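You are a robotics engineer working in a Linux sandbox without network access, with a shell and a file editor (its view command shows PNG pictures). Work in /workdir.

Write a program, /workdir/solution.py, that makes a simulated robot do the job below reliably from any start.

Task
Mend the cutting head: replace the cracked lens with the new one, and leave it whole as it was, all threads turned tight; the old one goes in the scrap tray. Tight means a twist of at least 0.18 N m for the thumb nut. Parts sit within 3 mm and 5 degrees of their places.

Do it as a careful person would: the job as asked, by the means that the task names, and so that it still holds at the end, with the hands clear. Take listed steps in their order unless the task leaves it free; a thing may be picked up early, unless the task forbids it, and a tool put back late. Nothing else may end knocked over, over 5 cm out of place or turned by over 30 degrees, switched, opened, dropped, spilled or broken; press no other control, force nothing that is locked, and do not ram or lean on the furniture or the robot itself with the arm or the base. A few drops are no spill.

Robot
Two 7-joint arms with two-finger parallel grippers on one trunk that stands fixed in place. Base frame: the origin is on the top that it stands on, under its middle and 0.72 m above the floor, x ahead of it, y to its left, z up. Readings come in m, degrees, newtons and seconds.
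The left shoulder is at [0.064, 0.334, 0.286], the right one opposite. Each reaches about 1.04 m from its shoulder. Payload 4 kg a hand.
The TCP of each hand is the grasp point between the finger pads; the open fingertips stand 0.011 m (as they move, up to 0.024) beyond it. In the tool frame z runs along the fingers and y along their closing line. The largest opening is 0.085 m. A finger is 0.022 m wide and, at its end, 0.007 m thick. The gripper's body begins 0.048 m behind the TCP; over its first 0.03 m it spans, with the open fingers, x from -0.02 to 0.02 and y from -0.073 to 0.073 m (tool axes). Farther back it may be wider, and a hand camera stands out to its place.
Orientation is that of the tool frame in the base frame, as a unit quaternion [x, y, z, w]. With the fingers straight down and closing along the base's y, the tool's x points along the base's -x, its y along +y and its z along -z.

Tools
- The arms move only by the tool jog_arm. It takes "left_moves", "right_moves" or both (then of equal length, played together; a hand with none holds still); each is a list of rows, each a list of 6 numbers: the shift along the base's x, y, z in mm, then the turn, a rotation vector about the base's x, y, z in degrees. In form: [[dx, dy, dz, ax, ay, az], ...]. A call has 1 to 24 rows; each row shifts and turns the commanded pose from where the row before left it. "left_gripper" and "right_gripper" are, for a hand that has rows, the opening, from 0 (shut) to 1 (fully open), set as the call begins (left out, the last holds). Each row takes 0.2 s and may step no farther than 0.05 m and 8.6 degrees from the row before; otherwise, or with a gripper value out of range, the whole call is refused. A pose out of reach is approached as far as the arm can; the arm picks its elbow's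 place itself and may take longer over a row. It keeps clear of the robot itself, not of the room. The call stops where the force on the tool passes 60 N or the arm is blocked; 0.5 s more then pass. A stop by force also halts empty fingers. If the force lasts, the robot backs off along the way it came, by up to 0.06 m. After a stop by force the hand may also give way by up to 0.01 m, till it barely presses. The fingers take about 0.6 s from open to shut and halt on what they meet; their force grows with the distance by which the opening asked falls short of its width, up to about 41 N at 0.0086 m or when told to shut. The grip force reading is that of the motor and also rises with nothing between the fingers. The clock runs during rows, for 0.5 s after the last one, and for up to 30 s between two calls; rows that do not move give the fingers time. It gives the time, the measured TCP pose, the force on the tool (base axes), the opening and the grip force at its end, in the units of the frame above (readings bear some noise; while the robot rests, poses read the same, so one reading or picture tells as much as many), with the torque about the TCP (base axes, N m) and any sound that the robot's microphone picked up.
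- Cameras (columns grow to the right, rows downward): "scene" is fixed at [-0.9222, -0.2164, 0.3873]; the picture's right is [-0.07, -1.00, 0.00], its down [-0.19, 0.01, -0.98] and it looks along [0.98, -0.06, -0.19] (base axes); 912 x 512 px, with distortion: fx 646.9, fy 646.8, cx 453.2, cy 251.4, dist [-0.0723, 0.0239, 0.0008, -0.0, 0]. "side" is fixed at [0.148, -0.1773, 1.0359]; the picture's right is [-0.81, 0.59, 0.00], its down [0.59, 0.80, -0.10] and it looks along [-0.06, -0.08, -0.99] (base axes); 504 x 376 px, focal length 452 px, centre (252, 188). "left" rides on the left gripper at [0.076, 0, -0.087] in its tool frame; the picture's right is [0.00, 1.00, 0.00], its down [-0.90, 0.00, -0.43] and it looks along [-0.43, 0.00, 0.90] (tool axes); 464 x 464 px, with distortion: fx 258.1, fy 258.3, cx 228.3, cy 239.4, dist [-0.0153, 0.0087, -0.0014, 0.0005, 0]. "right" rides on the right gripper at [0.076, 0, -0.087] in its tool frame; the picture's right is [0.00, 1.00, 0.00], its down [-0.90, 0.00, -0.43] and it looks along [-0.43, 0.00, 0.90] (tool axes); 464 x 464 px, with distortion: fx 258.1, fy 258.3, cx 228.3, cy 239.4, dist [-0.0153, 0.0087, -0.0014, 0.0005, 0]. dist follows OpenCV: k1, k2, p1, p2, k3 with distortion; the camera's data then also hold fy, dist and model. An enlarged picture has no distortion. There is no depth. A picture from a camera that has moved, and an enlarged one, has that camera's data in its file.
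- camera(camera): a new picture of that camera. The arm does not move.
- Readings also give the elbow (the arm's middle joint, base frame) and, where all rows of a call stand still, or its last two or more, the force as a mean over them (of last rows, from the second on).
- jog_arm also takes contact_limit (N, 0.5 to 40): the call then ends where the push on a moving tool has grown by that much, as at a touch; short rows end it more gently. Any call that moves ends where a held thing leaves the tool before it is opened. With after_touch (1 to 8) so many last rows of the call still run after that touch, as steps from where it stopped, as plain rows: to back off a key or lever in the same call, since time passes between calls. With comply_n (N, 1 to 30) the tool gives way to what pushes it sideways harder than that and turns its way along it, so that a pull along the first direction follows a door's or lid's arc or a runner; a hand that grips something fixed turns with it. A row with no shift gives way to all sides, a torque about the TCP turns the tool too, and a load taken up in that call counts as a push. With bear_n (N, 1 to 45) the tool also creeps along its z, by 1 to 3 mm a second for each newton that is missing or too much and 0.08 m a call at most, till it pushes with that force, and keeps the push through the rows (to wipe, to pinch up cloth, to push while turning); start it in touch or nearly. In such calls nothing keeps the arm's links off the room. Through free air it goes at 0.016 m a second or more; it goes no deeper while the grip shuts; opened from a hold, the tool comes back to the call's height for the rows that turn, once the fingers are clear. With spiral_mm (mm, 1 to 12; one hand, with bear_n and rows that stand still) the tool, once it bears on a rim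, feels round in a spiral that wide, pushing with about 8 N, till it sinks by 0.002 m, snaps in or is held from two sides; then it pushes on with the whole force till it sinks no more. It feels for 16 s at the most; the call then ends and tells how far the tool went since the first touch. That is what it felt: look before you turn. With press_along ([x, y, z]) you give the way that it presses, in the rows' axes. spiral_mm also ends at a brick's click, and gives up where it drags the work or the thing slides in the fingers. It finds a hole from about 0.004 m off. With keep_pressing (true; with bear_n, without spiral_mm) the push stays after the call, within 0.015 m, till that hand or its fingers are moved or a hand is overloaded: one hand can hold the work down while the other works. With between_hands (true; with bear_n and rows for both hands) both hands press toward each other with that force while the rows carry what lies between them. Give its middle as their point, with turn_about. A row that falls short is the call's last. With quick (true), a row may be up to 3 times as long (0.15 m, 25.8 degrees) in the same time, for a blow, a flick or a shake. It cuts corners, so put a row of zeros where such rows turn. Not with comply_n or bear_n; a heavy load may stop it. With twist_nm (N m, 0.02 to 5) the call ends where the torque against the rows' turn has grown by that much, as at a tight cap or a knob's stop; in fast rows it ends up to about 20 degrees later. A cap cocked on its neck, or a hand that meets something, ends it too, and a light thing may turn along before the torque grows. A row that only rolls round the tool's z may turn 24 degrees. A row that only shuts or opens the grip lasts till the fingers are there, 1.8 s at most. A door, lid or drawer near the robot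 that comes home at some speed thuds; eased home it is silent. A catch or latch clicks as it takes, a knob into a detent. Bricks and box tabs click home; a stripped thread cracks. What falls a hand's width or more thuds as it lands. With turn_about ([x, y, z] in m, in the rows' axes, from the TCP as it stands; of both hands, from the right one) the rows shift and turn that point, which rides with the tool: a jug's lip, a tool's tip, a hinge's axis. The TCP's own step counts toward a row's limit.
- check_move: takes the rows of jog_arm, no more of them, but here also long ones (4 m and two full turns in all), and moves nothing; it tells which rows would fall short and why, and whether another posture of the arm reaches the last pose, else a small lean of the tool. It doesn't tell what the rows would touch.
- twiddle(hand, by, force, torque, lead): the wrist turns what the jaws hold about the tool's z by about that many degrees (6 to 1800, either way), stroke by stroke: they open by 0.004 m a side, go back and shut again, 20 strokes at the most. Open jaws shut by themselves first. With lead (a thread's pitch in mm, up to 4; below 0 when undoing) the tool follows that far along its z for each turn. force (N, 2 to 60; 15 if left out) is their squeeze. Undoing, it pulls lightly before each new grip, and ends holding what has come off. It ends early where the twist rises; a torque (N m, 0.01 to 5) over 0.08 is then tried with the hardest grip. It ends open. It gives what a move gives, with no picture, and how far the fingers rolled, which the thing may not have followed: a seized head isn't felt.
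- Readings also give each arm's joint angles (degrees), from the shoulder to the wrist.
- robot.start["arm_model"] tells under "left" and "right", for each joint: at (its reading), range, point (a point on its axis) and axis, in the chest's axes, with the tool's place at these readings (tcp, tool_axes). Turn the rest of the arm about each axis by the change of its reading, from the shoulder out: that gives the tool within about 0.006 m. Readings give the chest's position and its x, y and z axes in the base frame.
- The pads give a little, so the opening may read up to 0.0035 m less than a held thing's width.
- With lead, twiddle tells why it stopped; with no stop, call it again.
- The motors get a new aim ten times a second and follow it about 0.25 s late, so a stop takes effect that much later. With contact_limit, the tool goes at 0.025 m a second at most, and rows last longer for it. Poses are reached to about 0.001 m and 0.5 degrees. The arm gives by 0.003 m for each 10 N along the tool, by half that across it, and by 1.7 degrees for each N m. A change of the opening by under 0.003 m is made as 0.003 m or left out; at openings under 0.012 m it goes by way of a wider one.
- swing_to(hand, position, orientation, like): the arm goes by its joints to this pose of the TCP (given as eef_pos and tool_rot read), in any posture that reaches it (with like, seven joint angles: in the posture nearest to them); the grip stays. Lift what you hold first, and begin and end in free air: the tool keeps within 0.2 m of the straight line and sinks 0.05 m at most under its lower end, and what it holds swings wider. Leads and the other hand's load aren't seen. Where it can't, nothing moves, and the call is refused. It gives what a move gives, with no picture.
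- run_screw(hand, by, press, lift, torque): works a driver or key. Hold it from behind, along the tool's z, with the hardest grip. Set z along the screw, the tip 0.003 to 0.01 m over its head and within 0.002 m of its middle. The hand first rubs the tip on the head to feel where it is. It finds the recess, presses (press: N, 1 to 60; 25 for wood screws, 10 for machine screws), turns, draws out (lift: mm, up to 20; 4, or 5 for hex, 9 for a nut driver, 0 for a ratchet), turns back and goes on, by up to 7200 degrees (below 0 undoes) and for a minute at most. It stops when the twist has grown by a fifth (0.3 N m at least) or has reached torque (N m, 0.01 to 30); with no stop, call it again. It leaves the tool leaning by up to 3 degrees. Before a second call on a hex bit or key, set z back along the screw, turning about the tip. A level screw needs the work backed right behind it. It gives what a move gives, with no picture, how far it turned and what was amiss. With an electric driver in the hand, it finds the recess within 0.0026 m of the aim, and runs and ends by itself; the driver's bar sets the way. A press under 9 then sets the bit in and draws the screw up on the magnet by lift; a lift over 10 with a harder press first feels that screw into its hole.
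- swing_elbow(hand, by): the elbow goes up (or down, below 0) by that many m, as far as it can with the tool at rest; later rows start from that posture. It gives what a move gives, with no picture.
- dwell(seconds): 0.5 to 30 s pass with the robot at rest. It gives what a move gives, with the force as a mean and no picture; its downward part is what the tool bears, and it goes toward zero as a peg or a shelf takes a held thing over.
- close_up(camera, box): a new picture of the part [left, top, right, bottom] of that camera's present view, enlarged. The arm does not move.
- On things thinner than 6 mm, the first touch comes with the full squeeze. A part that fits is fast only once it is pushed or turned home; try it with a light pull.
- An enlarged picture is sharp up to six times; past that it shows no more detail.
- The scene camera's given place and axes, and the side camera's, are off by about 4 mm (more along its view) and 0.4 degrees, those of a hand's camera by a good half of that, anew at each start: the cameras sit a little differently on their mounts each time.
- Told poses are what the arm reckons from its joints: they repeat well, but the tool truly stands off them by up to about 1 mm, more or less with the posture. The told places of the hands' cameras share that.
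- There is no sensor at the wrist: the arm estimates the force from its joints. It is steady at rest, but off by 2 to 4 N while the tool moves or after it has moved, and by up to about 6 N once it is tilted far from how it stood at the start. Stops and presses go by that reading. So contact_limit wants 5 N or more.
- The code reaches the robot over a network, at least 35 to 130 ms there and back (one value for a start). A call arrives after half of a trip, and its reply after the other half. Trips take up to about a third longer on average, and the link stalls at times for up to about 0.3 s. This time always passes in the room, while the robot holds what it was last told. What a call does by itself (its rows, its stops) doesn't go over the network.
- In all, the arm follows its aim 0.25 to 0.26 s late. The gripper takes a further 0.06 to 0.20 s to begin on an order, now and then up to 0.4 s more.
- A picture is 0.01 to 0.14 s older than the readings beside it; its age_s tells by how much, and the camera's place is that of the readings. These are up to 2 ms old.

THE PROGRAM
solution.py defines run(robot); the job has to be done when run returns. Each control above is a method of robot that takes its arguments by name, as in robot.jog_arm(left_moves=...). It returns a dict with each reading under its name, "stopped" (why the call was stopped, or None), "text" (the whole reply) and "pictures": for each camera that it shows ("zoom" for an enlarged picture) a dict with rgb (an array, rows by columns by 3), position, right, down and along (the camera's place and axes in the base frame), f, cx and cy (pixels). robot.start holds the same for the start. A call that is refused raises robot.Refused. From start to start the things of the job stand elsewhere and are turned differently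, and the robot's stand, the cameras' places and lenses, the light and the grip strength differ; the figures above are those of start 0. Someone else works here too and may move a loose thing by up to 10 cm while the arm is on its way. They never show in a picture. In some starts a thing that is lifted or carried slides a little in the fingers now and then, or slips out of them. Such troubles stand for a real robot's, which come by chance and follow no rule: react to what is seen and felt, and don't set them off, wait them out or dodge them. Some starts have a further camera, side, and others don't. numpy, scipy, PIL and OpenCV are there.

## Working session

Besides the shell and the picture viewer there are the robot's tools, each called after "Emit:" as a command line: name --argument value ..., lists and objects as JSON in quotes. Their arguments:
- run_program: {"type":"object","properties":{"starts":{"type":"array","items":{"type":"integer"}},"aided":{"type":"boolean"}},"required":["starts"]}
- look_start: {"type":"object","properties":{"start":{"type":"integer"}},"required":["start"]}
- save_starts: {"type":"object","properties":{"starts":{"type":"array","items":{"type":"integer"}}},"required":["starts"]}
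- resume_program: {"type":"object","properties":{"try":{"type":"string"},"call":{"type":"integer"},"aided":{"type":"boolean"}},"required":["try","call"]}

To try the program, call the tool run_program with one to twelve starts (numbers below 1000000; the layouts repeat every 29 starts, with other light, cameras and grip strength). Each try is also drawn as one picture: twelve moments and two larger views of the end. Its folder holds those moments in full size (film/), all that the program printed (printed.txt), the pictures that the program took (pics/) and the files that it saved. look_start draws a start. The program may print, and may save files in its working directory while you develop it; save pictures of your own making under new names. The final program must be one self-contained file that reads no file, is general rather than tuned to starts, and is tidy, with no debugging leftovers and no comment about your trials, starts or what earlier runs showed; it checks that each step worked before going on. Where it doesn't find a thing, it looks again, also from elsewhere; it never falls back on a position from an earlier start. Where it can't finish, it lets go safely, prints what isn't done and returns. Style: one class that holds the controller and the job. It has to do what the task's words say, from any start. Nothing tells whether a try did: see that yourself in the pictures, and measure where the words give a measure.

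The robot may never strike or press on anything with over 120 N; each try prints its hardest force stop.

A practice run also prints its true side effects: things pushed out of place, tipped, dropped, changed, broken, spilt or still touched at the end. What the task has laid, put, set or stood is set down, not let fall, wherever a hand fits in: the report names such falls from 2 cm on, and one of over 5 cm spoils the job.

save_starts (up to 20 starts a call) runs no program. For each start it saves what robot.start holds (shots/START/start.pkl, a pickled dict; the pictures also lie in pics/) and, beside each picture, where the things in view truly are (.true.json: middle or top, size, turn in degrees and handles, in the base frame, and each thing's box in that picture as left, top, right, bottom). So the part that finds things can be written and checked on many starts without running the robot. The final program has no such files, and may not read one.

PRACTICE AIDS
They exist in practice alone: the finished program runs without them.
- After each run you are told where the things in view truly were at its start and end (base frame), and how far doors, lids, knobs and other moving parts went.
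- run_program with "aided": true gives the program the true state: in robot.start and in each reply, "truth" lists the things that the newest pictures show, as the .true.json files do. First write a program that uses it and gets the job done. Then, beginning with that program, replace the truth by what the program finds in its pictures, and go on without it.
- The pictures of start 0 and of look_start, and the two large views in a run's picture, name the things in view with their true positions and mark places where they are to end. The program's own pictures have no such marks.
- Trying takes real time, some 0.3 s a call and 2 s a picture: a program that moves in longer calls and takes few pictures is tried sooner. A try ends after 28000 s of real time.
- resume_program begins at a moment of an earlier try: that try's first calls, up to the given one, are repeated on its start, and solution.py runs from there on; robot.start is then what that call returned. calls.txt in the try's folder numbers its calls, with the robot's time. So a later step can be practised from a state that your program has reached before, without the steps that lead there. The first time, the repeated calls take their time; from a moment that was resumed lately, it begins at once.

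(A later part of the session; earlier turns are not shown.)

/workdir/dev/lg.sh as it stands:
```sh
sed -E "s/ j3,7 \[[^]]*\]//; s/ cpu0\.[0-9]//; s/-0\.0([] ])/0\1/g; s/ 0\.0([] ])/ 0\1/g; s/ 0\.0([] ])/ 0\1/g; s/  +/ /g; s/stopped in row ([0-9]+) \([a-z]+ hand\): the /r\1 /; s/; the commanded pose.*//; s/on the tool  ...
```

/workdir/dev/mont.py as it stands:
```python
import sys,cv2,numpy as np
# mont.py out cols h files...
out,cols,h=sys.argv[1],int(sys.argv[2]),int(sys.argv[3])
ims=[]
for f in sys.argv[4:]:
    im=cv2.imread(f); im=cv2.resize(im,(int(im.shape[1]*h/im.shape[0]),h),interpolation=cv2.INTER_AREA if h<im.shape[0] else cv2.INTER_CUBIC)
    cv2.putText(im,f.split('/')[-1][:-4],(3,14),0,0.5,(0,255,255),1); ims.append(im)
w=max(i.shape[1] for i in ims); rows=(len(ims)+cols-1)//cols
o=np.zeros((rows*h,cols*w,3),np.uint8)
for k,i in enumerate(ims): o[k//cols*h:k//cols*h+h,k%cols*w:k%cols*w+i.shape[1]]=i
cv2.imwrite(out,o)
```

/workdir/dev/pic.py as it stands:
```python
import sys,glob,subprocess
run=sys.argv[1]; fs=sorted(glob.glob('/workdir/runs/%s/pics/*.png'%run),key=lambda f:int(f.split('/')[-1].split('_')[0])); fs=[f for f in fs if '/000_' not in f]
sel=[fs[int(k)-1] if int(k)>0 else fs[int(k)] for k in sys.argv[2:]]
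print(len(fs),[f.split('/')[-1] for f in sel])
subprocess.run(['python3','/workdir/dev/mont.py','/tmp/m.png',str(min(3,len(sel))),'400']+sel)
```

```bash
cd /workdir; for s in 12 22; do echo "=== $s"; sh dev/lg.sh runs/013_start$s/log.txt | grep -B34 "Stopped" | head -25| cut -c1-190; done
```

```text
=== 12
#307 396s l follow<travel [312.2 -299.5 81.1 -74.9 0.1 -0.1] F [0.4 -2.0 -0.9] T-0.06 w35.2 
 > fit p20 nozzle block [311.9 -299.6 53.9 -74.9 0.1 -0.1] q0.87 d[0.1 -0.3 -0.7 0 0 0] TRUE [313 -300] z54 yaw-75 tilt0
#309 396s l glide<align [312.3 -299.8 81.8 -74.9 0.2 0] F [0.0 -1.7 -0.8] T-0.09 w35.2 
#310 397s l glide<align [313.4 -299.7 82.4 -74.9 0.2 0] F [-0.5 -1.8 -1.8] T-0.05 w35.2 
#311 398s l glide<align [313.2 -299.7 82.3 -74.9 0.2 0] F [-0.2 -1.8 -1.3] T-0.04 w35.2 
#312 401s l lower<set_down [312.8 -299.9 27.1 -74.9 -0.3 -0.2] F [-1.3 -0.1 2.2] T0.14 w35.2 
#313 402s l grip<release [312.7 -299.6 26.0 -74.9 -0.3 0] F [0.3 -0.8 1.3] T0.01 w44.8 
#314 404s l rise<put [312.4 -300.1 83.0 -74.9 -0.4 -0.1] F [0.2 -0.4 0.1] T-0.17 w44.8 
 > fit p21 nozzle block [312.7 -300.5 0 -74.9 0 0] q1.00 d[0.5 0.1 0 0.1 0 0] TRUE [313 -301] z0 yaw-75 tilt0
 > put nozzle block bench now bench
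#317 407s l follow<travel [176.3 -275.1 136.2 -45.1 -0.3 0] F [1.5 -1.8 -0.2] T-0.03 w44.8 
 > approach window cell -> bench via bench grasp [0.0 0 26.5 0 0 0]
#318 408s l glide<align [176.7 -275.4 135.7 -45.2 -0.1 0.1] F [0.2 -2.3 -0.4] T-0.09 w44.8 
#319 411s l lower<pick [176.8 -275.8 83.7 -44.7 0.5 -0.1] F [-0.6 -1.8 1.7] T0.11 w44.8 
#320 413s l grip<take_hold [176.9 -275.9 84.2 -44.7 0.4 -0.2] F [-0.7 -1.9 1.8] T0.12 w35.6 
#321 415s l rise<pick [176.7 -275.6 136.7 -44.7 0.5 -0.1] F [1.0 -0.4 -0.8] T-0.10 w0.0 STOP r7 held thing left the tool
#322 416s l grip<release [176.8 -275.5 136.6 -44.7 0.5 -0.1] F [1.0 -0.4 -0.8] T-0.10 w44.8 
 > fit p22 window cell [175.4 -273.8 33.9 140.6 0 0] q0.41 d[2.0 -0.5 -24.1 5.6 0 0] TRUE [179 -273] z81 yaw-39 tilt10
 > pick window cell False
#326 419s l follow<travel [176.7 -275.9 198.7 -4.1 -0.1 -0.1] F [0.1 -1.8 -0.5] T-0.05 w44.8 
 > fit p25 window cell [127.1 -264.2 0 138.0 0 0] q0.29 d[-4.1 -1.5 0 6.0 0 0] TRUE [179 -273] z81 yaw-39 tilt10
#330 422s l follow<travel [176.5 -235.7 200.5 -80.0 0 0] F [0.5 -1.6 0.6] T-0.08 w44.8 
 > fit p27 window cell [164.9 -238.2 0 143.4 0 0] q0.30 d[-3.0 1.7 0 -6.6 0 0] TRUE [179 -273] z81 yaw-39 tilt10
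#334 426s l follow<travel [216.5 -236.0 200.7 -154.3 0.1 0] F [-1.7 -1.4 -1.1] T0.02 w44.8 
 > fit p29 window cell [232.3 -298.9 0 102.5 0 0] q0.07 d[-1.2 -0.6 0 0.5 0 0] TRUE [179 -273] z81 yaw-39 tilt10
=== 22
 > fit p36 spacer plate [-58.1 -241.9 0 74.3 0 0] q1.00 d[-3.4 -0.2 0 2.3 0 0] TRUE [-60 -244] z0 yaw-106 tilt0
 > search spacer plate
#369 515s l follow<travel [-58.7 -241.6 81.3 -105.5 -0.1 -0.1] F [0.2 2.0 -1.5] T-0.07 w44.4 
 > approach spacer plate -> head via head grasp [0.0 0 26.5 0 0 0]
 > fit p37 spacer plate [-58.0 -242.2 0 -105.7 0 0] q1.00 d[0.3 0.2 0 0 0 0] TRUE [-60 -244] z0 yaw-106 tilt0
#371 516s l glide<align [-58.3 -242.5 81.0 -105.5 -0.2 0.1] F [0.2 0.4 -0.7] T-0.04 w44.4 
#372 517s l glide<align [-57.9 -241.5 81.9 -106.0 0.3 0] F [0.8 0.3 0.4] T-0.17 w44.4 
#373 518s l glide<align [-57.7 -242.4 81.6 -105.5 0.3 0] F [-0.7 2.0 -1.1] T-0.20 w44.4 
#374 521s l lower<pick [-57.9 -242.4 25.6 -105.5 -0.1 0.1] F [-0.4 0.8 -0.4] T0.07 w44.4 
#375 522s l grip<take_hold [-58.0 -242.3 25.8 -106.0 -0.1 -0.1] F [-0.5 0.6 -0.4] T0.16 w35.7 
#376 524s l rise<pick [-58.0 -242.5 82.6 -105.9 -0.1 0.1] F [1.1 0.6 -1.0] T-0.02 w35.7 
 > pick spacer plate True
#377 check(first_short<travel) 19 rows: left hand would fall short: row 9, 10, 11, 12, 13, 14, 15, 16, 17, 18, 19 (row 9: the arm would meet the other arm; short by 0.048 m and 0 degrees; an
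#378 check(first_short<travel) 19 rows: left hand would fall short: row 9, 10, 11, 12, 13, 14, 15, 16, 17, 18, 19 (row 9: the arm would meet the other arm; short by 0.026 m and 0 degrees; an
#379 check(first_short<travel) 19 rows: left hand would fall short: row 9, 10, 11, 12, 13, 14, 15, 16, 17, 18, 19 (row 9: the arm would meet the other arm; short by 0.049 m and 0 degrees; an
#380 check(first_short<travel) 19 rows: left hand would fall short: row 9, 10, 11, 12, 13, 14, 15, 16, 17, 18, 19 (row 9: the arm would meet the other arm; short by 0.039 m and 0 degrees; an
#381 check(first_short<travel) 19 rows: left hand would fall short: row 9, 10, 11, 12, 13, 14, 15, 16, 17, 18, 19 (row 9: the arm would meet the other arm; short by 0.026 m and 0 degrees; an
 > travel FAILED [176.4 -273.4 136.5 -45.1 0 0] cpu1.0
#383 532s l follow<travel [162.0 -241.1 135.2 -225.0 -0.2 -0.2] F [-2.1 1.4 -1.1] T-0.05 w35.7 
#384 532s l follow<travel [176.1 -274.5 135.5 -225.0 0 -0.1] F [-1.0 1.2 -1.3] T0.04 w35.7 
 > fit p38 spacer plate [175.1 -275.5 109.3 134.6 0 -0.1] q0.87 d[0.0 1.5 0.3 -0.4 0 0] TRUE [175 -273] z110 yaw135 tilt0
#386 533s l glide<align [176.7 -273.2 136.6 -225.0 0 -0.1] F [-0.6 1.2 -1.7] T-0.03 w35.7 
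#387 534s l glide<align [177.6 -271.7 136.5 -224.5 0 -0.1] F [-2.0 0.9 -2.2] T-0.16 w35.7 
#388 535s l glide<align [177.5 -271.8 136.4 -224.5 0 -0.1] F [-2.0 0.8 -2.2] T-0.16 w35.7 
#389 536s l glide<align [178.2 -272.9 123.4 -224.8 -0.1 0.3] F [-1.0 0.8 -2.7] T0.18 w35.7 
```

```bash
cd /workdir; sh dev/lg.sh runs/013_start22/log.txt | grep -B9 "Stopped" | cut -c1-190; for s in 22 11; do echo "== $s"; sh dev/lg.sh runs/013_start$s/log.txt | grep -B3 -A5 "left the tool" | cut -c1-170; done; echo == 2;  sh dev/lg.sh runs/013_start2/log.txt | grep -A14 "approach first thumb nut -> head" | cut -c1-190; python3 dev/pic.py 013_start12 22 23 24 26 28 30
```

```text
#390 537s l glide<align [176.4 -272.0 124.6 -224.9 -0.1 0.3] F [-0.6 1.3 -3.3] T0.01 w35.7 
#391 538s l glide<align [177.3 -271.9 124.3 -224.9 0.2 -0.2] F [0.3 2.1 -1.9] T0.02 w35.7 
#392 540s l lower<thread_on [177.6 -272.8 120.4 -224.4 0 -0.1] F [-0.8 1.4 -0.4] T0.04 w35.7 STOP r7 force 
#393 542s l lower<thread_on [177.6 -273.1 120.4 -224.4 0 -0.1] F [-1.5 0.9 -0.1] T0.06 w35.7 STOP r5 force 
#394 551s l thread_on<put [177.9 -277.5 73.8 -224.9 0.4 -0.2] F [0.7 3.0 0.4] T-0.03 w35.7 STOP the left tool went since the first touch: [0.0003, -0.0044, -0.0466] stopped in row 3 (left ha
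#395 552s l lower<thread_on [177.8 -277.5 73.7 -224.9 0.5 -0.1] F [0.5 3.3 1.1] T-0.02 w35.7 
#396 553s l grip<release [177.6 -277.4 72.7 -224.9 0.5 -0.1] F [-0.2 2.0 -0.1] T-0.04 w44.4 
#397 555s l rise<put [177.0 -277.4 136.3 -224.9 0.5 -0.1] F [0.7 0.9 -2.2] T-0.09 w44.4 
 > fit p39 spacer plate [177.0 -278.4 47.9 134.8 0 0] q0.97 d[-4.0 3.1 -0.1 0 0 0] TRUE [176 -276] z48 yaw135 tilt0
Stopped: the spacer plate does not sit in its place.
== 22
#282 395s l glide<align [176.3 -273.4 135.9 -45.0 0.2 0.3] F [-1.2 1.2 -0.1] T-0.07 w44.8 
#283 398s l lower<pick [176.2 -273.9 85.0 -45.0 -0.3 0] F [-2.2 1.2 -1.7] T0.06 w44.8 
#284 399s l grip<take_hold [176.0 -273.9 85.0 -45.0 -0.1 -0.1] F [-3.4 0.3 -1.3] T0.08 w35.3 
#285 401s l rise<pick [176.7 -273.0 130.7 -45.0 -0.3 0] F [-0.5 2.9 -0.5] T0.04 w0.0 STOP r7 held thing left the tool
#286 402s l grip<release [176.7 -273.1 131.1 -45.0 -0.1 -0.1] F [-1.0 3.1 -0.9] T0.07 w44.1 
 > fit p22 window cell [176.8 -272.9 58.0 135.4 0 0] q0.97 d[0 -0.6 0 0.5 0 0] TRUE [177 -276] z58 yaw-45 tilt0
 > pick window cell False
#289 404s l follow<travel [176.3 -273.1 136.7 -45.0 -0.1 -0.1] F [-0.6 1.0 -0.5] T0.14 w44.1 
 > approach window cell -> bench via bench grasp [0.0 0 26.5 0 0 0]
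== 11
#336 441s l glide<align [177.0 -276.1 136.5 -45.0 0.1 0.2] F [0.4 -1.0 0] T0.09 w44.5 
#337 445s l lower<pick [176.5 -276.2 62.5 -45.2 0 -0.3] F [0.2 -0.8 0.3] T0.04 w44.5 
#338 447s l grip<take_hold [176.7 -276.3 62.9 -45.0 0 -0.1] F [-0.1 -0.1 1.6] T0.02 w35.3 
#339 448s l rise<pick [176.5 -276.6 113.7 -45.0 -0.2 -0.3] F [1.3 -1.0 0.4] T0.02 w0.0 STOP r7 held thing left the tool
#340 450s l grip<release [176.5 -276.6 113.4 -45.0 -0.1 -0.2] F [-0.1 -1.2 -0.6] T0.02 w44.8 
 > fit p26 cracked lens [176.5 -275.9 36.1 134.8 0 0] q0.99 d[0.2 0.3 0.1 -0.3 0 0] TRUE [177 -276] z36 yaw-45 tilt0
 > pick cracked lens False
#343 451s l follow<travel [176.3 -276.6 136.6 -45.0 -0.1 -0.2] F [0.8 -1.0 2.5] T0.14 w44.8 
 > approach cracked lens -> tray via tray grasp [0.0 0 26.5 0 0 0]
== 2
 > approach first thumb nut -> head via head grasp [0.0 0 45.0 0 0 0]
 > fit p41 first thumb nut [250.5 -199.9 0 -74.9 0 0] q0.00 d[0.0 0 0 0 0 0] TRUE [200 -151] z0 yaw-148 tilt0
 > pick first thumb nut False
 > fit p43 first thumb nut [220.1 -134.4 0 -17.4 0 0] q0.17 d[0.7 -0.4 0 -17.4 0 0] TRUE [209 -111] z-5 yaw34 tilt90
 > fit p44 first thumb nut [193.2 -164.1 0 -6.7 0 0] q0.16 d[-8.3 8.9 0 -6.7 0 0] TRUE [200 -151] z0 yaw-148 tilt0
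 > fit p45 first thumb nut [214.7 -121.0 0 -8.9 0 0] q0.35 d[1.2 1.0 0 -8.9 0 0] TRUE [209 -111] z-5 yaw34 tilt90
#432 557s l follow<travel [210.3 -200.1 200.7 4.1 0 -0.1] F [1.6 0.6 0.9] T0.14 w44.8 
 > fit p47 first thumb nut [219.0 -122.4 0 -1.1 0 0] q0.33 d[1.2 -0.9 0 -1.1 0 0] TRUE [209 -111] z-5 yaw34 tilt90
 > fit p48 first thumb nut [216.1 -108.0 0 -6.1 0 0] q0.15 d[4.3 1.5 0 -6.1 0 0] TRUE [209 -111] z-5 yaw34 tilt90
#437 561s l follow<travel [210.3 -159.2 200.7 -70.7 -0.1 0.2] F [0.7 -0.7 1.2] T0.00 w44.8 
 > fit p50 first thumb nut [216.6 -127.0 0 -20.2 0 0] q0.22 d[2.5 -3.1 0 -20.2 0 0] TRUE [209 -111] z-5 yaw34 tilt90
#441 565s l follow<travel [290.6 -200.3 200.6 -145.7 -0.1 0.2] F [1.2 -0.4 1.0] T0.09 w44.8 
 > fit p52 first thumb nut [575.2 -250.4 0 0 0 0] q0.17 d[2.8 1.6 0 0 0 0] TRUE [200 -151] z0 yaw-148 tilt0
 > fit p53 first thumb nut [214.0 -125.1 0 10.9 0 0] q0.18 d[-1.4 0.9 0 10.9 0 0] TRUE [209 -111] z-5 yaw34 tilt90
#446 570s l follow<travel [171.0 -200.5 329.5 4.5 0.2 0] F [2.1 -1.8 0.2] T0.04 w44.8 
38 ['364_zoom.png', '365_left.png', '368_left.png', '372_left.png', '376_left.png', '380_left.png']
```

View /tmp/m.png

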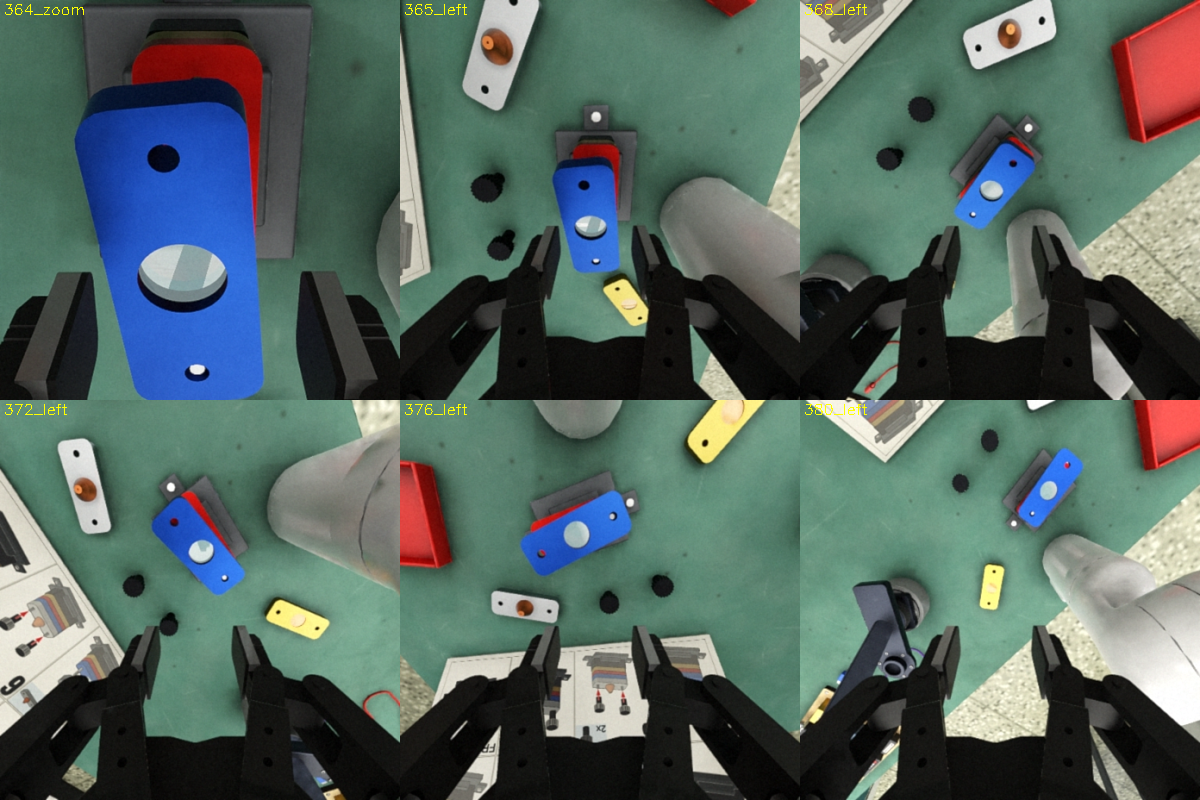

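```bash
cd /workdir; sh dev/lg.sh runs/013_start2/log.txt | grep "> fit.*nut\|follow\|STOP" | head -40 | cut -c1-150;  sh dev/lg.sh runs/013_start22/log.txt | grep "spacer plate \[\|measure_head\|cutting head \[" | cut -c1-150; python3 dev/pic.py 013_start2 42 43 45 46 49 51
```

```text
#19 35s l follow<travel [162.5 -276.5 174.3 -4.6 -0.1 0.3] F [2.4 0.4 0.2] T0.14 w43.5 
#23 38s l follow<travel [177.6 -262.3 175.2 -79.6 -0.1 -0.2] F [1.0 -0.9 0.9] T0.12 w43.5 
#27 41s l follow<travel [207.1 -246.8 175.0 -154.3 0 0] F [0.7 0.3 -0.8] T-0.02 w43.5 
#31 46s l follow<travel [152.6 -251.0 154.8 -15.9 0.2 -0.1] F [1.7 0.3 0.4] T0.06 w43.5 
#185 215s l follow<travel [250.4 -199.9 98.9 -74.6 0 0] F [0.4 -0.4 -0.8] T0.11 w25.6 
 > fit p16 first thumb nut [250.2 -199.0 53.7 -74.6 0 0] q0.91 d[-0.9 0.1 -0.2 0 0 0] TRUE [251 -200] z54 yaw-87 tilt0
 > fit p17 first thumb nut [250.5 -199.9 0 -74.9 0 0] q0.87 d[0.1 0.5 0 0 0 0] TRUE [251 -201] z0 yaw-87 tilt0
#195 226s l follow<travel [200.6 -299.0 154.8 -32.8 -0.1 0.1] F [0.6 0.6 -0.5] T0.15 w44.5 
#269 348s l follow<travel [187.8 -176.8 143.4 -74.8 -0.2 0] F [1.9 -2.4 -0.1] T-0.04 w25.9 
#270 349s l follow<travel [199.0 -149.3 100.2 -74.8 -0.2 0] F [1.0 -0.5 -0.1] T0.09 w25.9 
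 > fit p18 second thumb nut [198.9 -149.3 55.1 -74.8 -0.2 0] q0.82 d[-0.1 -0.1 -0.1 0 0 0] TRUE [199 -150] z56 yaw-147 tilt0
 > fit p19 second thumb nut [199.9 -150.0 0 -74.9 0 0] q0.80 d[0.0 -0.1 0 0 0 0] TRUE [200 -151] z0 yaw-148 tilt0
#280 360s l follow<travel [177.0 -274.3 135.2 -44.8 0.3 0.1] F [2.7 1.4 2.1] T-0.08 w44.5 
#288 372s l follow<travel [-0.3 -163.2 80.8 -104.5 -0.1 -0.1] F [1.1 -0.9 -0.1] T0.19 w35.2 
#298 384s l follow<travel [177.3 -275.6 136.2 -45.0 0.3 -0.1] F [1.4 0.4 0.8] T0.08 w44.8 
#306 396s l follow<travel [312.6 -199.7 81.2 -74.9 0 -0.2] F [0.0 0.4 1.4] T0.00 w35.2 
#313 405s l follow<travel [176.7 -274.7 137.1 -44.7 0 0.1] F [2.4 0.3 2.1] T0.13 w44.5 
#320 417s l follow<travel [413.0 -275.0 81.7 -74.6 -0.1 -0.2] F [0.4 0.3 1.1] T0.06 w35.2 
#330 428s l follow<travel [177.1 -274.7 137.1 -44.9 -0.2 0.1] F [2.7 -0.4 0.5] T-0.05 w44.5 
#336 440s l follow<travel [309.6 -362.4 89.3 -77.8 -6.3 -0.1] F [-0.1 -0.9 0] T0.08 w35.5 
#346 452s l follow<travel [92.3 -187.0 81.0 -124.3 0.1 0.1] F [1.5 -1.3 0.4] T0.01 w44.5 
#355 465s l follow<travel [176.5 -274.4 136.3 -45.0 -0.3 0] F [0.0 -0.9 -1.1] T0.03 w35.5 
#369 481s l follow<travel [413.4 -274.8 80.4 -74.9 0.3 0.2] F [1.6 -0.3 -0.5] T0.01 w44.5 
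#376 492s l follow<travel [177.1 -275.1 136.6 -45.0 -0.2 0.3] F [2.2 -0.8 -0.1] T-0.01 w35.5 
#385 504s l follow<travel [312.4 -200.6 81.2 -75.0 0 0] F [2.1 -1.3 -0.1] T0.07 w44.5 
#392 514s l follow<travel [176.4 -275.5 136.1 -44.9 0.3 -0.1] F [0.7 0.9 -0.9] T0.12 w35.5 
#406 530s l follow<travel [-0.1 -163.0 81.2 -105.3 -0.1 0.1] F [1.5 -1.1 1.0] T-0.03 w44.5 
#412 541s l follow<travel [176.6 -275.3 136.0 -44.8 0.1 0] F [0.6 -0.3 -0.5] T-0.21 w35.2 
#425 554s l follow<travel [250.1 -200.1 98.8 -74.7 0 -0.4] F [1.2 -0.5 0.5] T0.09 w44.8 
 > fit p41 first thumb nut [250.5 -199.9 0 -74.9 0 0] q0.00 d[0.0 0 0 0 0 0] TRUE [200 -151] z0 yaw-148 tilt0
 > fit p43 first thumb nut [220.1 -134.4 0 -17.4 0 0] q0.17 d[0.7 -0.4 0 -17.4 0 0] TRUE [209 -111] z-5 yaw34 tilt90
 > fit p44 first thumb nut [193.2 -164.1 0 -6.7 0 0] q0.16 d[-8.3 8.9 0 -6.7 0 0] TRUE [200 -151] z0 yaw-148 tilt0
 > fit p45 first thumb nut [214.7 -121.0 0 -8.9 0 0] q0.35 d[1.2 1.0 0 -8.9 0 0] TRUE [209 -111] z-5 yaw34 tilt90
#432 557s l follow<travel [210.3 -200.1 200.7 4.1 0 -0.1] F [1.6 0.6 0.9] T0.14 w44.8 
 > fit p47 first thumb nut [219.0 -122.4 0 -1.1 0 0] q0.33 d[1.2 -0.9 0 -1.1 0 0] TRUE [209 -111] z-5 yaw34 tilt90
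 > fit p48 first thumb nut [216.1 -108.0 0 -6.1 0 0] q0.15 d[4.3 1.5 0 -6.1 0 0] TRUE [209 -111] z-5 yaw34 tilt90
#437 561s l follow<travel [210.3 -159.2 200.7 -70.7 -0.1 0.2] F [0.7 -0.7 1.2] T0.00 w44.8 
 > fit p50 first thumb nut [216.6 -127.0 0 -20.2 0 0] q0.22 d[2.5 -3.1 0 -20.2 0 0] TRUE [209 -111] z-5 yaw34 tilt90
#441 565s l follow<travel [290.6 -200.3 200.6 -145.7 -0.1 0.2] F [1.2 -0.4 1.0] T0.09 w44.8 
 > fit p52 first thumb nut [575.2 -250.4 0 0 0 0] q0.17 d[2.8 1.6 0 0 0 0] TRUE [200 -151] z0 yaw-148 tilt0
 > fit p4 cutting head [179.3 -275.9 0 135.2 0 0] q0.75 d[-0.4 2.7 0 -2.8 0 0] TRUE [177 -276] z70 yaw-45 tilt0
 > fit p11 cutting head [177.7 -274.9 -0.6 134.9 0 0] q0.72 d[1.9 0.4 -0.6 -0.3 0 0] TRUE [177 -276] z70 yaw-45 tilt0
 > fit p13 cutting head [177.9 -275.7 -0.7 134.9 0 0] q0.70 d[1.2 0.8 -0.7 -0.3 0 0] TRUE [177 -276] z70 yaw-45 tilt0
 > fit p15 cutting head [173.2 -273.1 -0.7 134.9 0 0] q0.62 d[6.3 2.3 -0.7 -0.3 0 0] TRUE [177 -276] z70 yaw-45 tilt0
 > measure_head [176.4 -273.4 0 134.9 0 0] cam [-2.2 0.6 0.7]
 > fit p25 spacer plate [-36.3 -175.0 53.9 -105.4 -0.2 -0.1] q0.87 d[0.4 1.2 -0.7 -0.1 0 0] TRUE [-38 -177] z54 yaw-105 tilt1
 > fit p26 spacer plate [-36.7 -175.3 0 -105.3 0 0] q1.00 d[0.1 0.8 0 -0.2 0 0] TRUE [-39 -177] z0 yaw-105 tilt0
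 > fit p33 spacer plate [-36.6 -175.4 0 -105.3 0 0] q1.00 d[0.1 0.1 0 0 0 0] TRUE [-39 -177] z0 yaw-105 tilt0
 > fit p34 spacer plate [-40.3 -176.5 0 -105.4 0 0] q0.22 d[2.0 -3.2 0 -0.1 0 0] TRUE [-60 -244] z0 yaw-106 tilt0
 > fit p36 spacer plate [-58.1 -241.9 0 74.3 0 0] q1.00 d[-3.4 -0.2 0 2.3 0 0] TRUE [-60 -244] z0 yaw-106 tilt0
 > fit p37 spacer plate [-58.0 -242.2 0 -105.7 0 0] q1.00 d[0.3 0.2 0 0 0 0] TRUE [-60 -244] z0 yaw-106 tilt0
 > fit p38 spacer plate [175.1 -275.5 109.3 134.6 0 -0.1] q0.87 d[0.0 1.5 0.3 -0.4 0 0] TRUE [175 -273] z110 yaw135 tilt0
 > fit p39 spacer plate [177.0 -278.4 47.9 134.8 0 0] q0.97 d[-4.0 3.1 -0.1 0 0 0] TRUE [176 -276] z48 yaw135 tilt0
73 ['473_left.png', '474_zoom.png', '476_zoom.png', '479_left.png', '484_left.png', '488_left.png']
```

View /tmp/m.png

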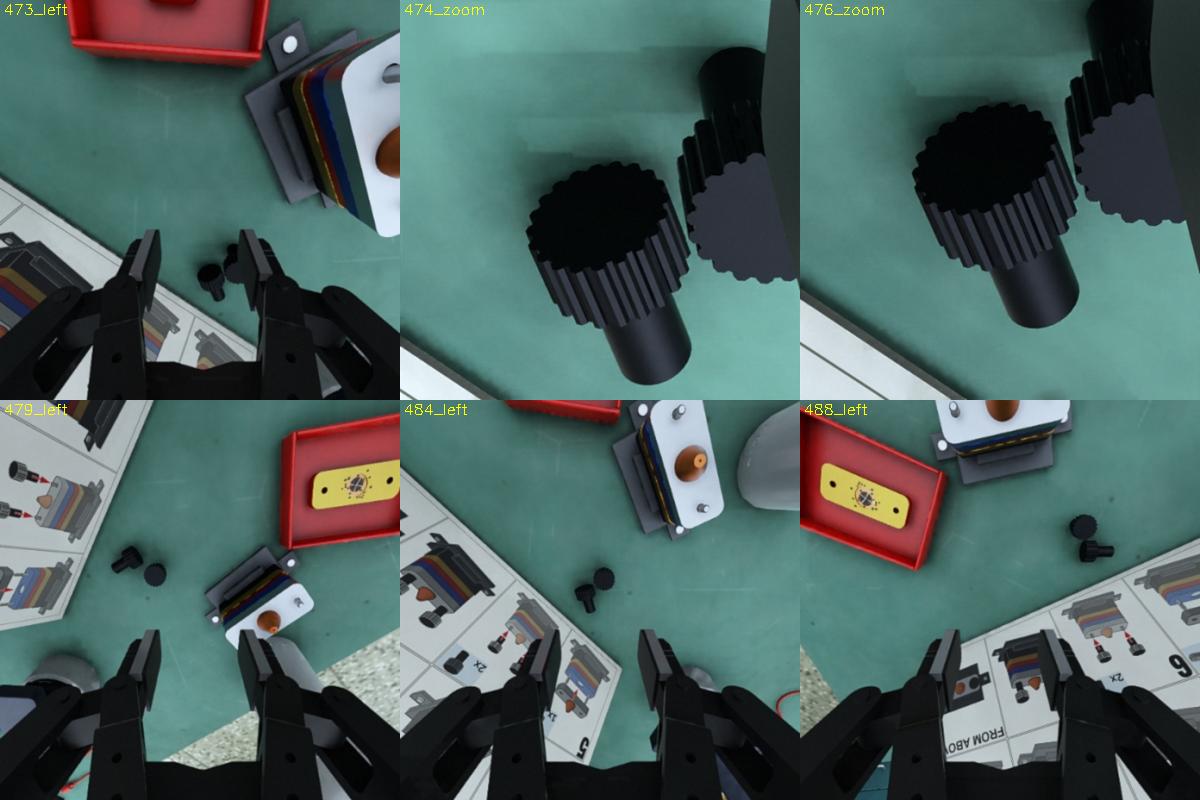

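View /workdir/runs/013_start2/film.png

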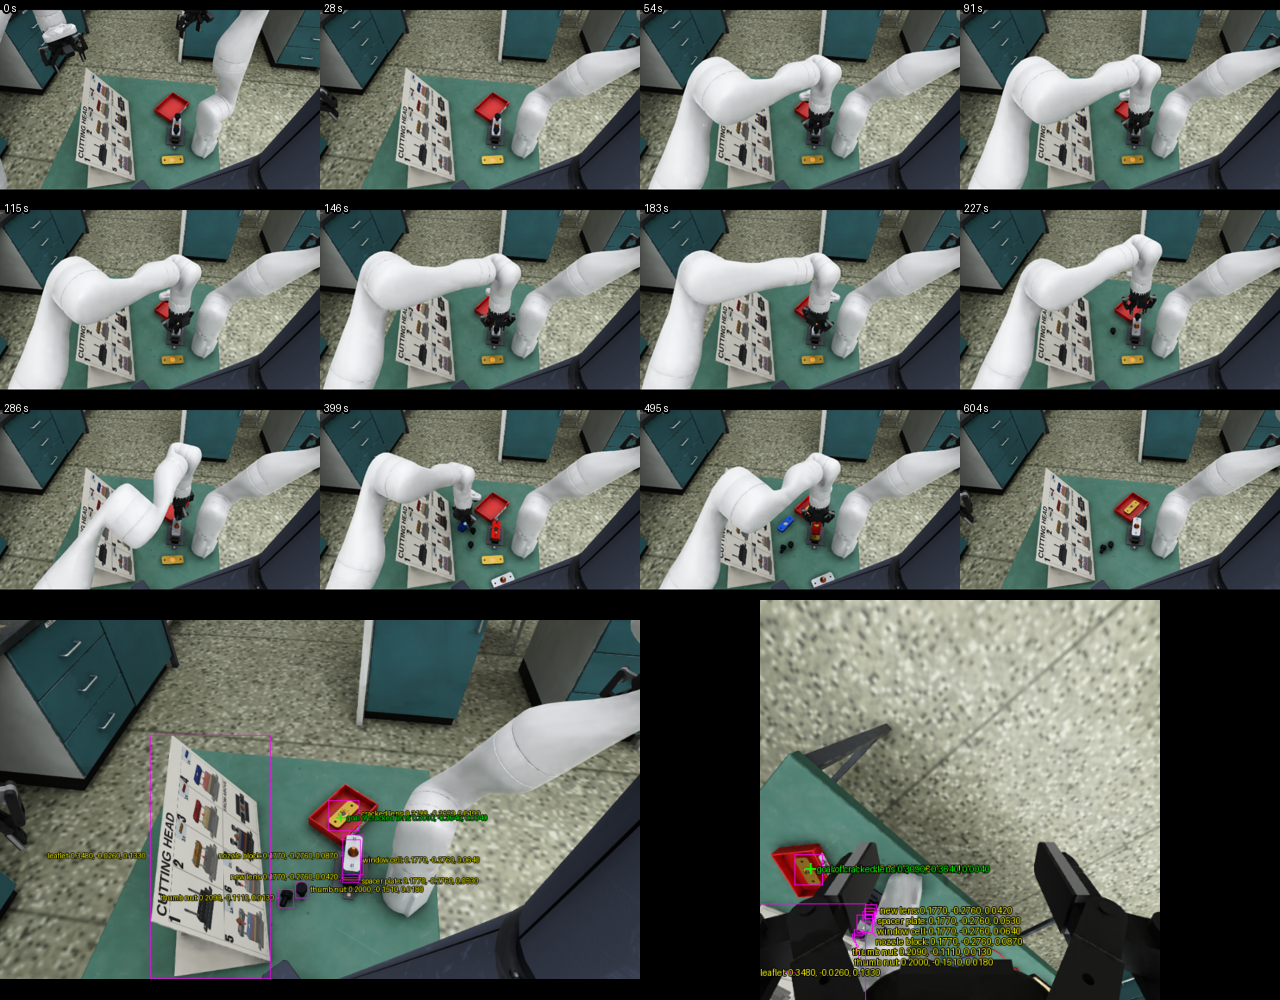

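```bash
cd /workdir; python3 dev/pic.py 013_start22 11 13 15; grep -h "cutting head \[\|measure_head \[" runs/013_start{0,2,10,11,12,13,17,23,27,5,9}/log.txt | sed -E 's/ TRUE.*//; s/ cpu.*//; s/ 0.0 0.0\]/]/g; s/   > (fit )?//; s/cutting head //; s/ d\[.*//' | tr '\n' ' ' | sed 's/cam \[[^]]*\]/&\n/g' | sed 's/ -0.0 0.0//g'; cat dev/vis.py | head -30
```

```text
39 ['026_zoom.png', '030_zoom.png', '035_zoom.png']
p4 [174.4 -275.3 0.0 135.0] q0.76 p11 [171.6 -276.4 -1.8 135.1] q0.70 p13 [174.9 -270.4 -2.0 135.2] q0.70 p15 [182.0 -272.2 -1.9 135.1] q0.68 measure_head [177.3 -275.7 0.0 135.1] cam [5.7 1.2 1.9]
 p4 [177.4 -277.1 0.0 135.2] q0.75 p11 [177.9 -276.2 2.5 135.1] q0.70 p13 [175.8 -276.4 2.6 135.1] q0.70 p15 [175.6 -274.4 2.6 135.1] q0.66 measure_head [176.9 -275.1 0.0 135.1] cam [-1.0 1.2 -2.6]
 p3 [179.2 -276.5 0.0 134.9] q0.70 p11 [177.5 -277.1 -0.1 135.0] q0.70 p13 [176.1 -277.1 -0.2 135.0] q0.71 p15 [175.8 -275.9 -0.4 135.0] q0.68 measure_head [176.8 -276.3 0.0 135.0] cam [-0.7 0.8 0.2]
 p4 [177.3 -279.3 0.0 135.2] q0.71 p11 [177.1 -277.2 0.8 135.0] q0.69 p13 [175.4 -276.3 0.8 135.1] q0.71 p15 [175.9 -274.8 0.8 135.0] q0.66 measure_head [176.8 -275.8 0.0 135.0] cam [-0.3 1.4 -0.8]
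 p4 [175.0 -274.8 0.0 134.7] q0.75 p11 [174.5 -274.1 -6.4 135.0] q0.69 p13 [177.4 -273.1 -6.8 135.1] q0.70 p15 [178.9 -275.9 -6.4 135.1] q0.68 measure_head [176.5 -275.5 0.0 135.1] cam [2.1 -1.3 6.5]
 p4 [179.1 -274.0 0.0 134.9] q0.68 p11 [174.5 -274.7 -2.9 134.9] q0.69 p13 [175.9 -273.0 -2.9 134.9] q0.71 p15 [174.1 -270.5 -3.1 134.9] q0.60 measure_head [175.6 -272.6 0.0 134.9] cam [0.1 1.5 2.9]
 p3 [174.8 -275.4 0.0 135.1] q0.74 p11 [177.6 -276.7 3.7 135.0] q0.69 p13 [176.2 -276.4 3.3 135.0] q0.75 p15 [176.2 -275.0 3.4 135.0] q0.70 measure_head [177.1 -275.6 0.0 135.0] cam [-0.6 1.0 -3.4]
 p4 [180.8 -273.7 0.0 135.3] q0.75 p11 [176.7 -275.7 0.1 134.9] q0.70 p13 [176.7 -275.9 0.2 134.9] q0.74 p15 [176.1 -276.0 -0.1 134.8] q0.66 measure_head [176.4 -275.7 0.0 134.9] cam [-0.3 -0.1 -0.1]
 p4 [179.1 -273.9 0.0 134.9] q0.68 p13 [175.8 -274.1 -0.8 134.8] q0.72 p15 [177.6 -274.1 -0.6 134.8] q0.71 p17 [172.7 -270.9 -0.4 134.7] q0.59 measure_head [175.7 -272.2 0.0 134.8] cam [-1.5 0.9 0.6]
 p2 [218.3 221.4 0.0 90.2] q0.71 p11 [220.7 221.8 3.1 89.6] q0.68 p13 [221.5 220.9 3.0 89.8] q0.81 p15 [221.5 219.7 3.3 89.8] q0.70 measure_head [220.7 220.6 0.0 89.8] cam [-0.6 0.9 -3.1]
 p2 [223.1 69.4 0.0 89.9] q0.75 p12 [222.5 70.0 0.4 89.9] q0.69 p14 [221.9 67.9 0.2 89.9] q0.74 p16 [219.8 68.2 0.5 89.9] q0.69 measure_head [220.9 69.4 0.0 89.9] cam [-1.7 -0.0 -0.4]
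 import numpy as np, cv2, json, glob
from scipy.optimize import least_squares
from scipy.ndimage import gaussian_filter1d
from scipy.spatial.transform import Rotation
def load(f):
    p=json.load(open(f[:-4]+'.json')); p={k:(np.array(v) if isinstance(v,list) else v) for k,v in p.items()}
    p['rgb']=cv2.imread(f)[:,:,::-1].copy(); return p
def frame(at=(0,0,0),yaw=0.,pitch=0.,roll=0.):
    T=np.eye(4); T[:3,:3]=Rotation.from_euler('ZYX',[yaw,pitch,roll],degrees=True).as_matrix(); T[:3,3]=at; return T
def carry(T,P): return np.asarray(P)@T[:3,:3].T+T[:3,3]
def project(pic,P):
    d=np.asarray(P)-pic['position']; z=np.maximum(d@pic['along'],1e-3)
    x,y=d@pic['right']/z,d@pic['down']/z
    k1,k2,p1,p2,k3=pic.get('dist',np.zeros(5)); r=np.minimum(x*x+y*y,2.5)
    g=1+r*(k1+r*(k2+r*k3))
    x,y=x*g+2*p1*x*y+p2*(r+2*x*x),y*g+p1*(r+2*y*y)+2*p2*x*y
    return np.stack([pic['cx']+pic['f']*x,pic['cy']+pic.get('fy',pic['f'])*y],-1)
def sample(img,uv):
    uv=np.asarray(uv,np.float32)
    return cv2.remap(img,uv[...,0],uv[...,1],cv2.INTER_LINEAR,borderMode=cv2.BORDER_REPLICATE)
def plate_outline(th,cr=0.008,hr=0.0034,L=0.046,W=0.018,holes=True):
    P=[];N=[]
    for sx,sy,a0 in((1,1,0),(-1,1,90),(-1,-1,180),(1,-1,270)):
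        for a in np.radians(a0+np.array([10,33,57,80])):
            n=[np.cos(a),np.sin(a)]; P.append([sx*(L-cr)+cr*n[0],sy*(W-cr)+cr*n[1]]); N.append(n)
    for s in(1,-1):
        for x in np.linspace(-0.036,0.036,22): P.append([x,s*W]); N.append([0,s])
        for y in np.linspace(-0.009,0.009,8): P.append([s*L,y]); N.append([s,0])
        if holes:
          for a in np.radians(np.arange(0,360,18)):
```

View /tmp/m.png

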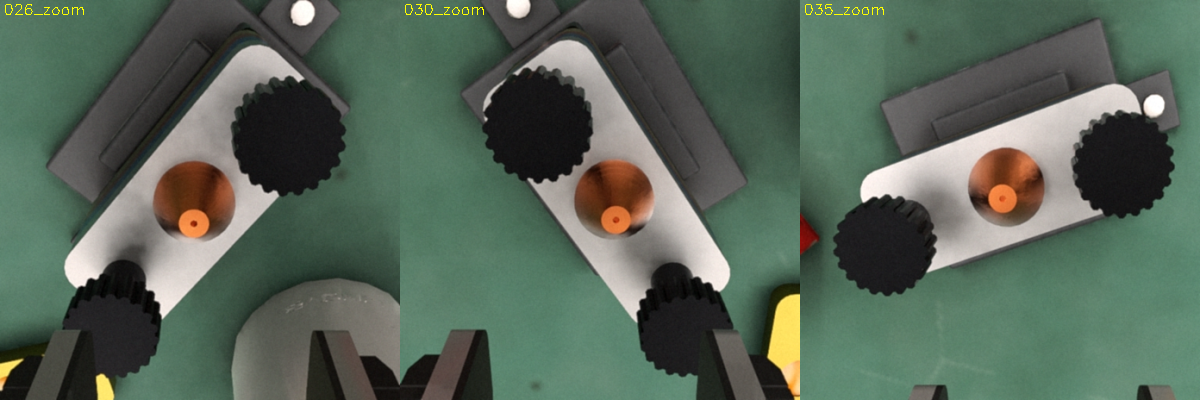

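```bash
cd /workdir; python3 dev/mont.py /tmp/m.png 2 420 runs/013_start17/map1.png runs/013_start22/map1.png runs/013_start11/map1.png runs/013_start9/map1.png;  sh dev/lg.sh runs/013_start22/log.txt | grep -A12 "p33 spacer" | cut -c1-150
```

```text
 > fit p33 spacer plate [-36.6 -175.4 0 -105.3 0 0] q1.00 d[0.1 0.1 0 0 0 0] TRUE [-39 -177] z0 yaw-105 tilt0
#359 507s l lower<pick [-36.4 -175.4 26.5 -105.3 0.2 0.1] F [-0.1 0.2 -0.5] T0.06 w44.4 
#360 508s l grip<take_hold [-36.3 -175.1 26.6 -105.2 0 -0.3] F [-0.9 0.9 -1.1] T-0.12 w0.0 
#361 510s l grip<release [-36.3 -175.2 26.6 -105.2 0 -0.3] F [-0.8 1.0 -1.1] T-0.11 w44.4 
#362 511s l glide<pick [-36.9 -175.2 81.9 -105.2 0 -0.3] F [-1.3 1.3 1.0] T-0.05 w44.4 
 > pick spacer plate False
#364 512s l follow<travel [-35.8 -175.6 82.0 -105.5 -0.2 0.3] F [1.5 0.2 -0.2] T-0.11 w44.4 
 > approach spacer plate -> head via head grasp [0.0 0 26.5 0 0 0]
 > fit p34 spacer plate [-40.3 -176.5 0 -105.4 0 0] q0.22 d[2.0 -3.2 0 -0.1 0 0] TRUE [-60 -244] z0 yaw-106 tilt0
 > pick spacer plate False
 > fit p36 spacer plate [-58.1 -241.9 0 74.3 0 0] q1.00 d[-3.4 -0.2 0 2.3 0 0] TRUE [-60 -244] z0 yaw-106 tilt0
 > search spacer plate
#369 515s l follow<travel [-58.7 -241.6 81.3 -105.5 -0.1 -0.1] F [0.2 2.0 -1.5] T-0.07 w44.4 
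```

View /tmp/m.png

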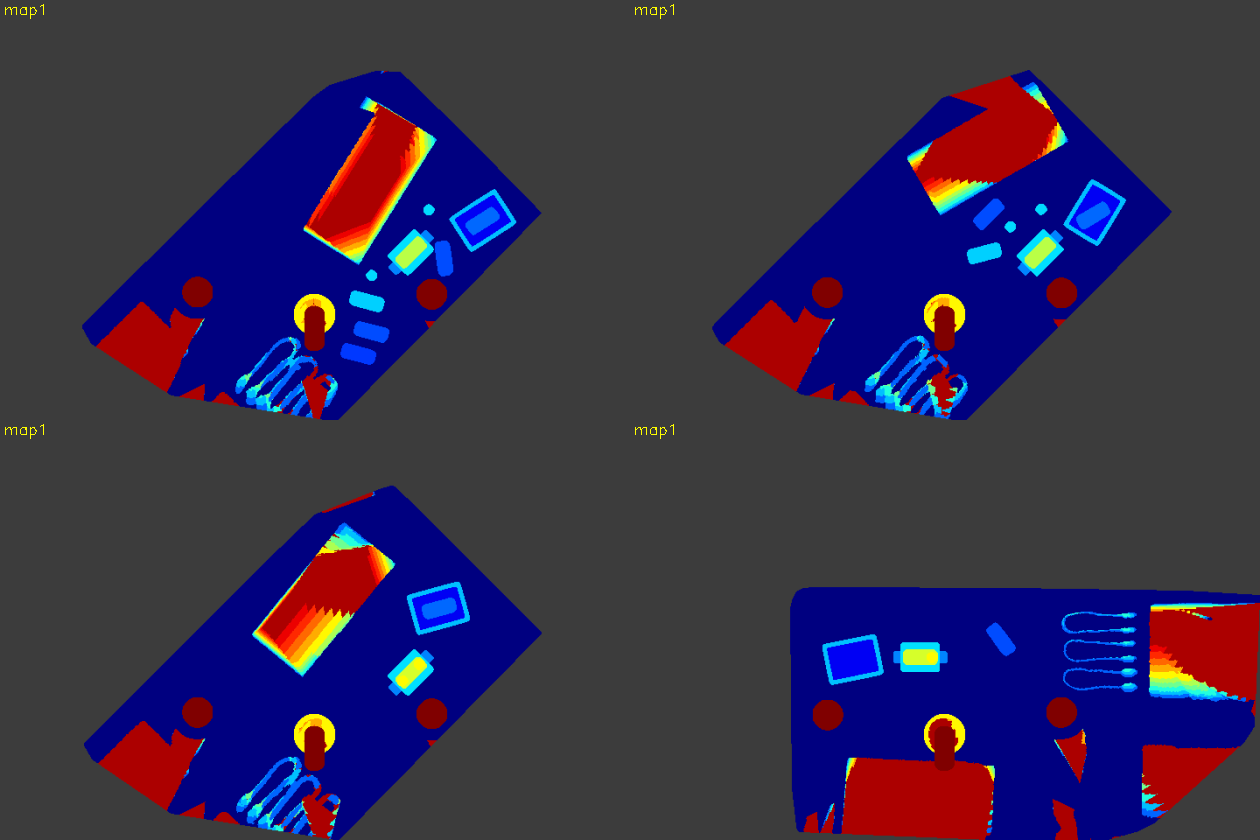

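```bash
cd /workdir; python3 - <<'E'
import cv2,numpy as np
fs=['runs/013_start22/pics/026_zoom.png','runs/013_start22/pics/035_zoom.png']
ims=[cv2.imread(f) for f in fs]; print([i.shape for i in ims])
a=cv2.imread('runs/012_start24/pics/484_left.png')[20:200,300:464]; b=cv2.imread('runs/012_start24/pics/481_left.png')[0:90,200:364]
a=cv2.resize(a,None,fx=4,fy=4,interpolation=cv2.INTER_CUBIC); b=cv2.resize(b,None,fx=4,fy=4,interpolation=cv2.INTER_CUBIC)
im=np.vstack([a,b]); im=(255*(im/255.)**0.6).astype(np.uint8)
cv2.imwrite('/tmp/m.png',im)
E
grep -h "> fit.*nut" runs/01[23]*/log.txt | grep -v "^.*p[4-9][0-9] first.*z-5" | sed -E 's/.*nut \[[^ ]+ [^ ]+ ([^ ]+).* q([0-9.]+).*/\1 \2/' | awk '{k=($1<10)?"bench":($1<70)?"heldlow":($1<100)?"head":"heldhigh"; a[k]=a[k]" "$2} END{for(k in a)print k,a[k]}'
```

```text
[(464, 464, 3), (464, 464, 3)]
bench  0.91 0.75 0.62 0.77 0.80 0.83 0.73 0.80 0.85 0.90 0.82 0.76 0.70 0.72 0.83 0.83 0.65 0.85 0.78 0.78 0.87 0.85 0.87 0.83 0.84 0.84 0.87 0.85 0.88 0.85 0.82 0.83 0.90 0.88 0.78 0.85 0.70 0.74 0.85 0.73 0.80 0.82 0.87 0.80 0.00 0.16 0.17 0.14 0.22 0.75 0.80 0.83 0.85 0.80 0.78 0.81 0.20 0.26 0.33 0.18 0.08 0.37 0.19 0.20 0.14 0.27 0.14 0.32 0.34 0.30 0.16 0.09 0.15 0.40 0.09 0.20 0.38 0.15 0.24 0.12 0.10 0.12 0.17 0.89 0.88 0.89 0.92 0.20 0.17 0.08 0.23 0.15 0.15 0.32 0.15 0.24 0.34 0.05 0.30 0.34 0.09 0.32 0.23 0.21 0.34 0.12 0.19 0.23 0.27 0.36 0.19 0.09 0.39 0.10 0.12 0.22 0.26 0.35 0.12 0.10 0.09
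heldhigh  0.78 0.82 0.84 0.87 0.69 0.91 0.86 0.82 0.84 0.84 0.87 0.71 0.84 0.80 0.89 0.73 0.86 0.80 0.84 0.89
heldlow  0.93 0.93 0.80 0.83 0.75 0.93 0.72 0.86 0.89 0.74 0.69 0.87 0.89 0.82 0.89 0.84 0.87 0.80 0.84 0.69 0.67 0.84 0.84 0.91 0.82 0.87 0.77 0.91 0.82 0.80 0.91
head  0.71 0.80 0.77 0.86 0.79 0.77 0.80 0.88 0.92 0.80 0.88 0.85 0.88 0.95 0.75 0.83 0.78 0.86 0.77 0.88
```

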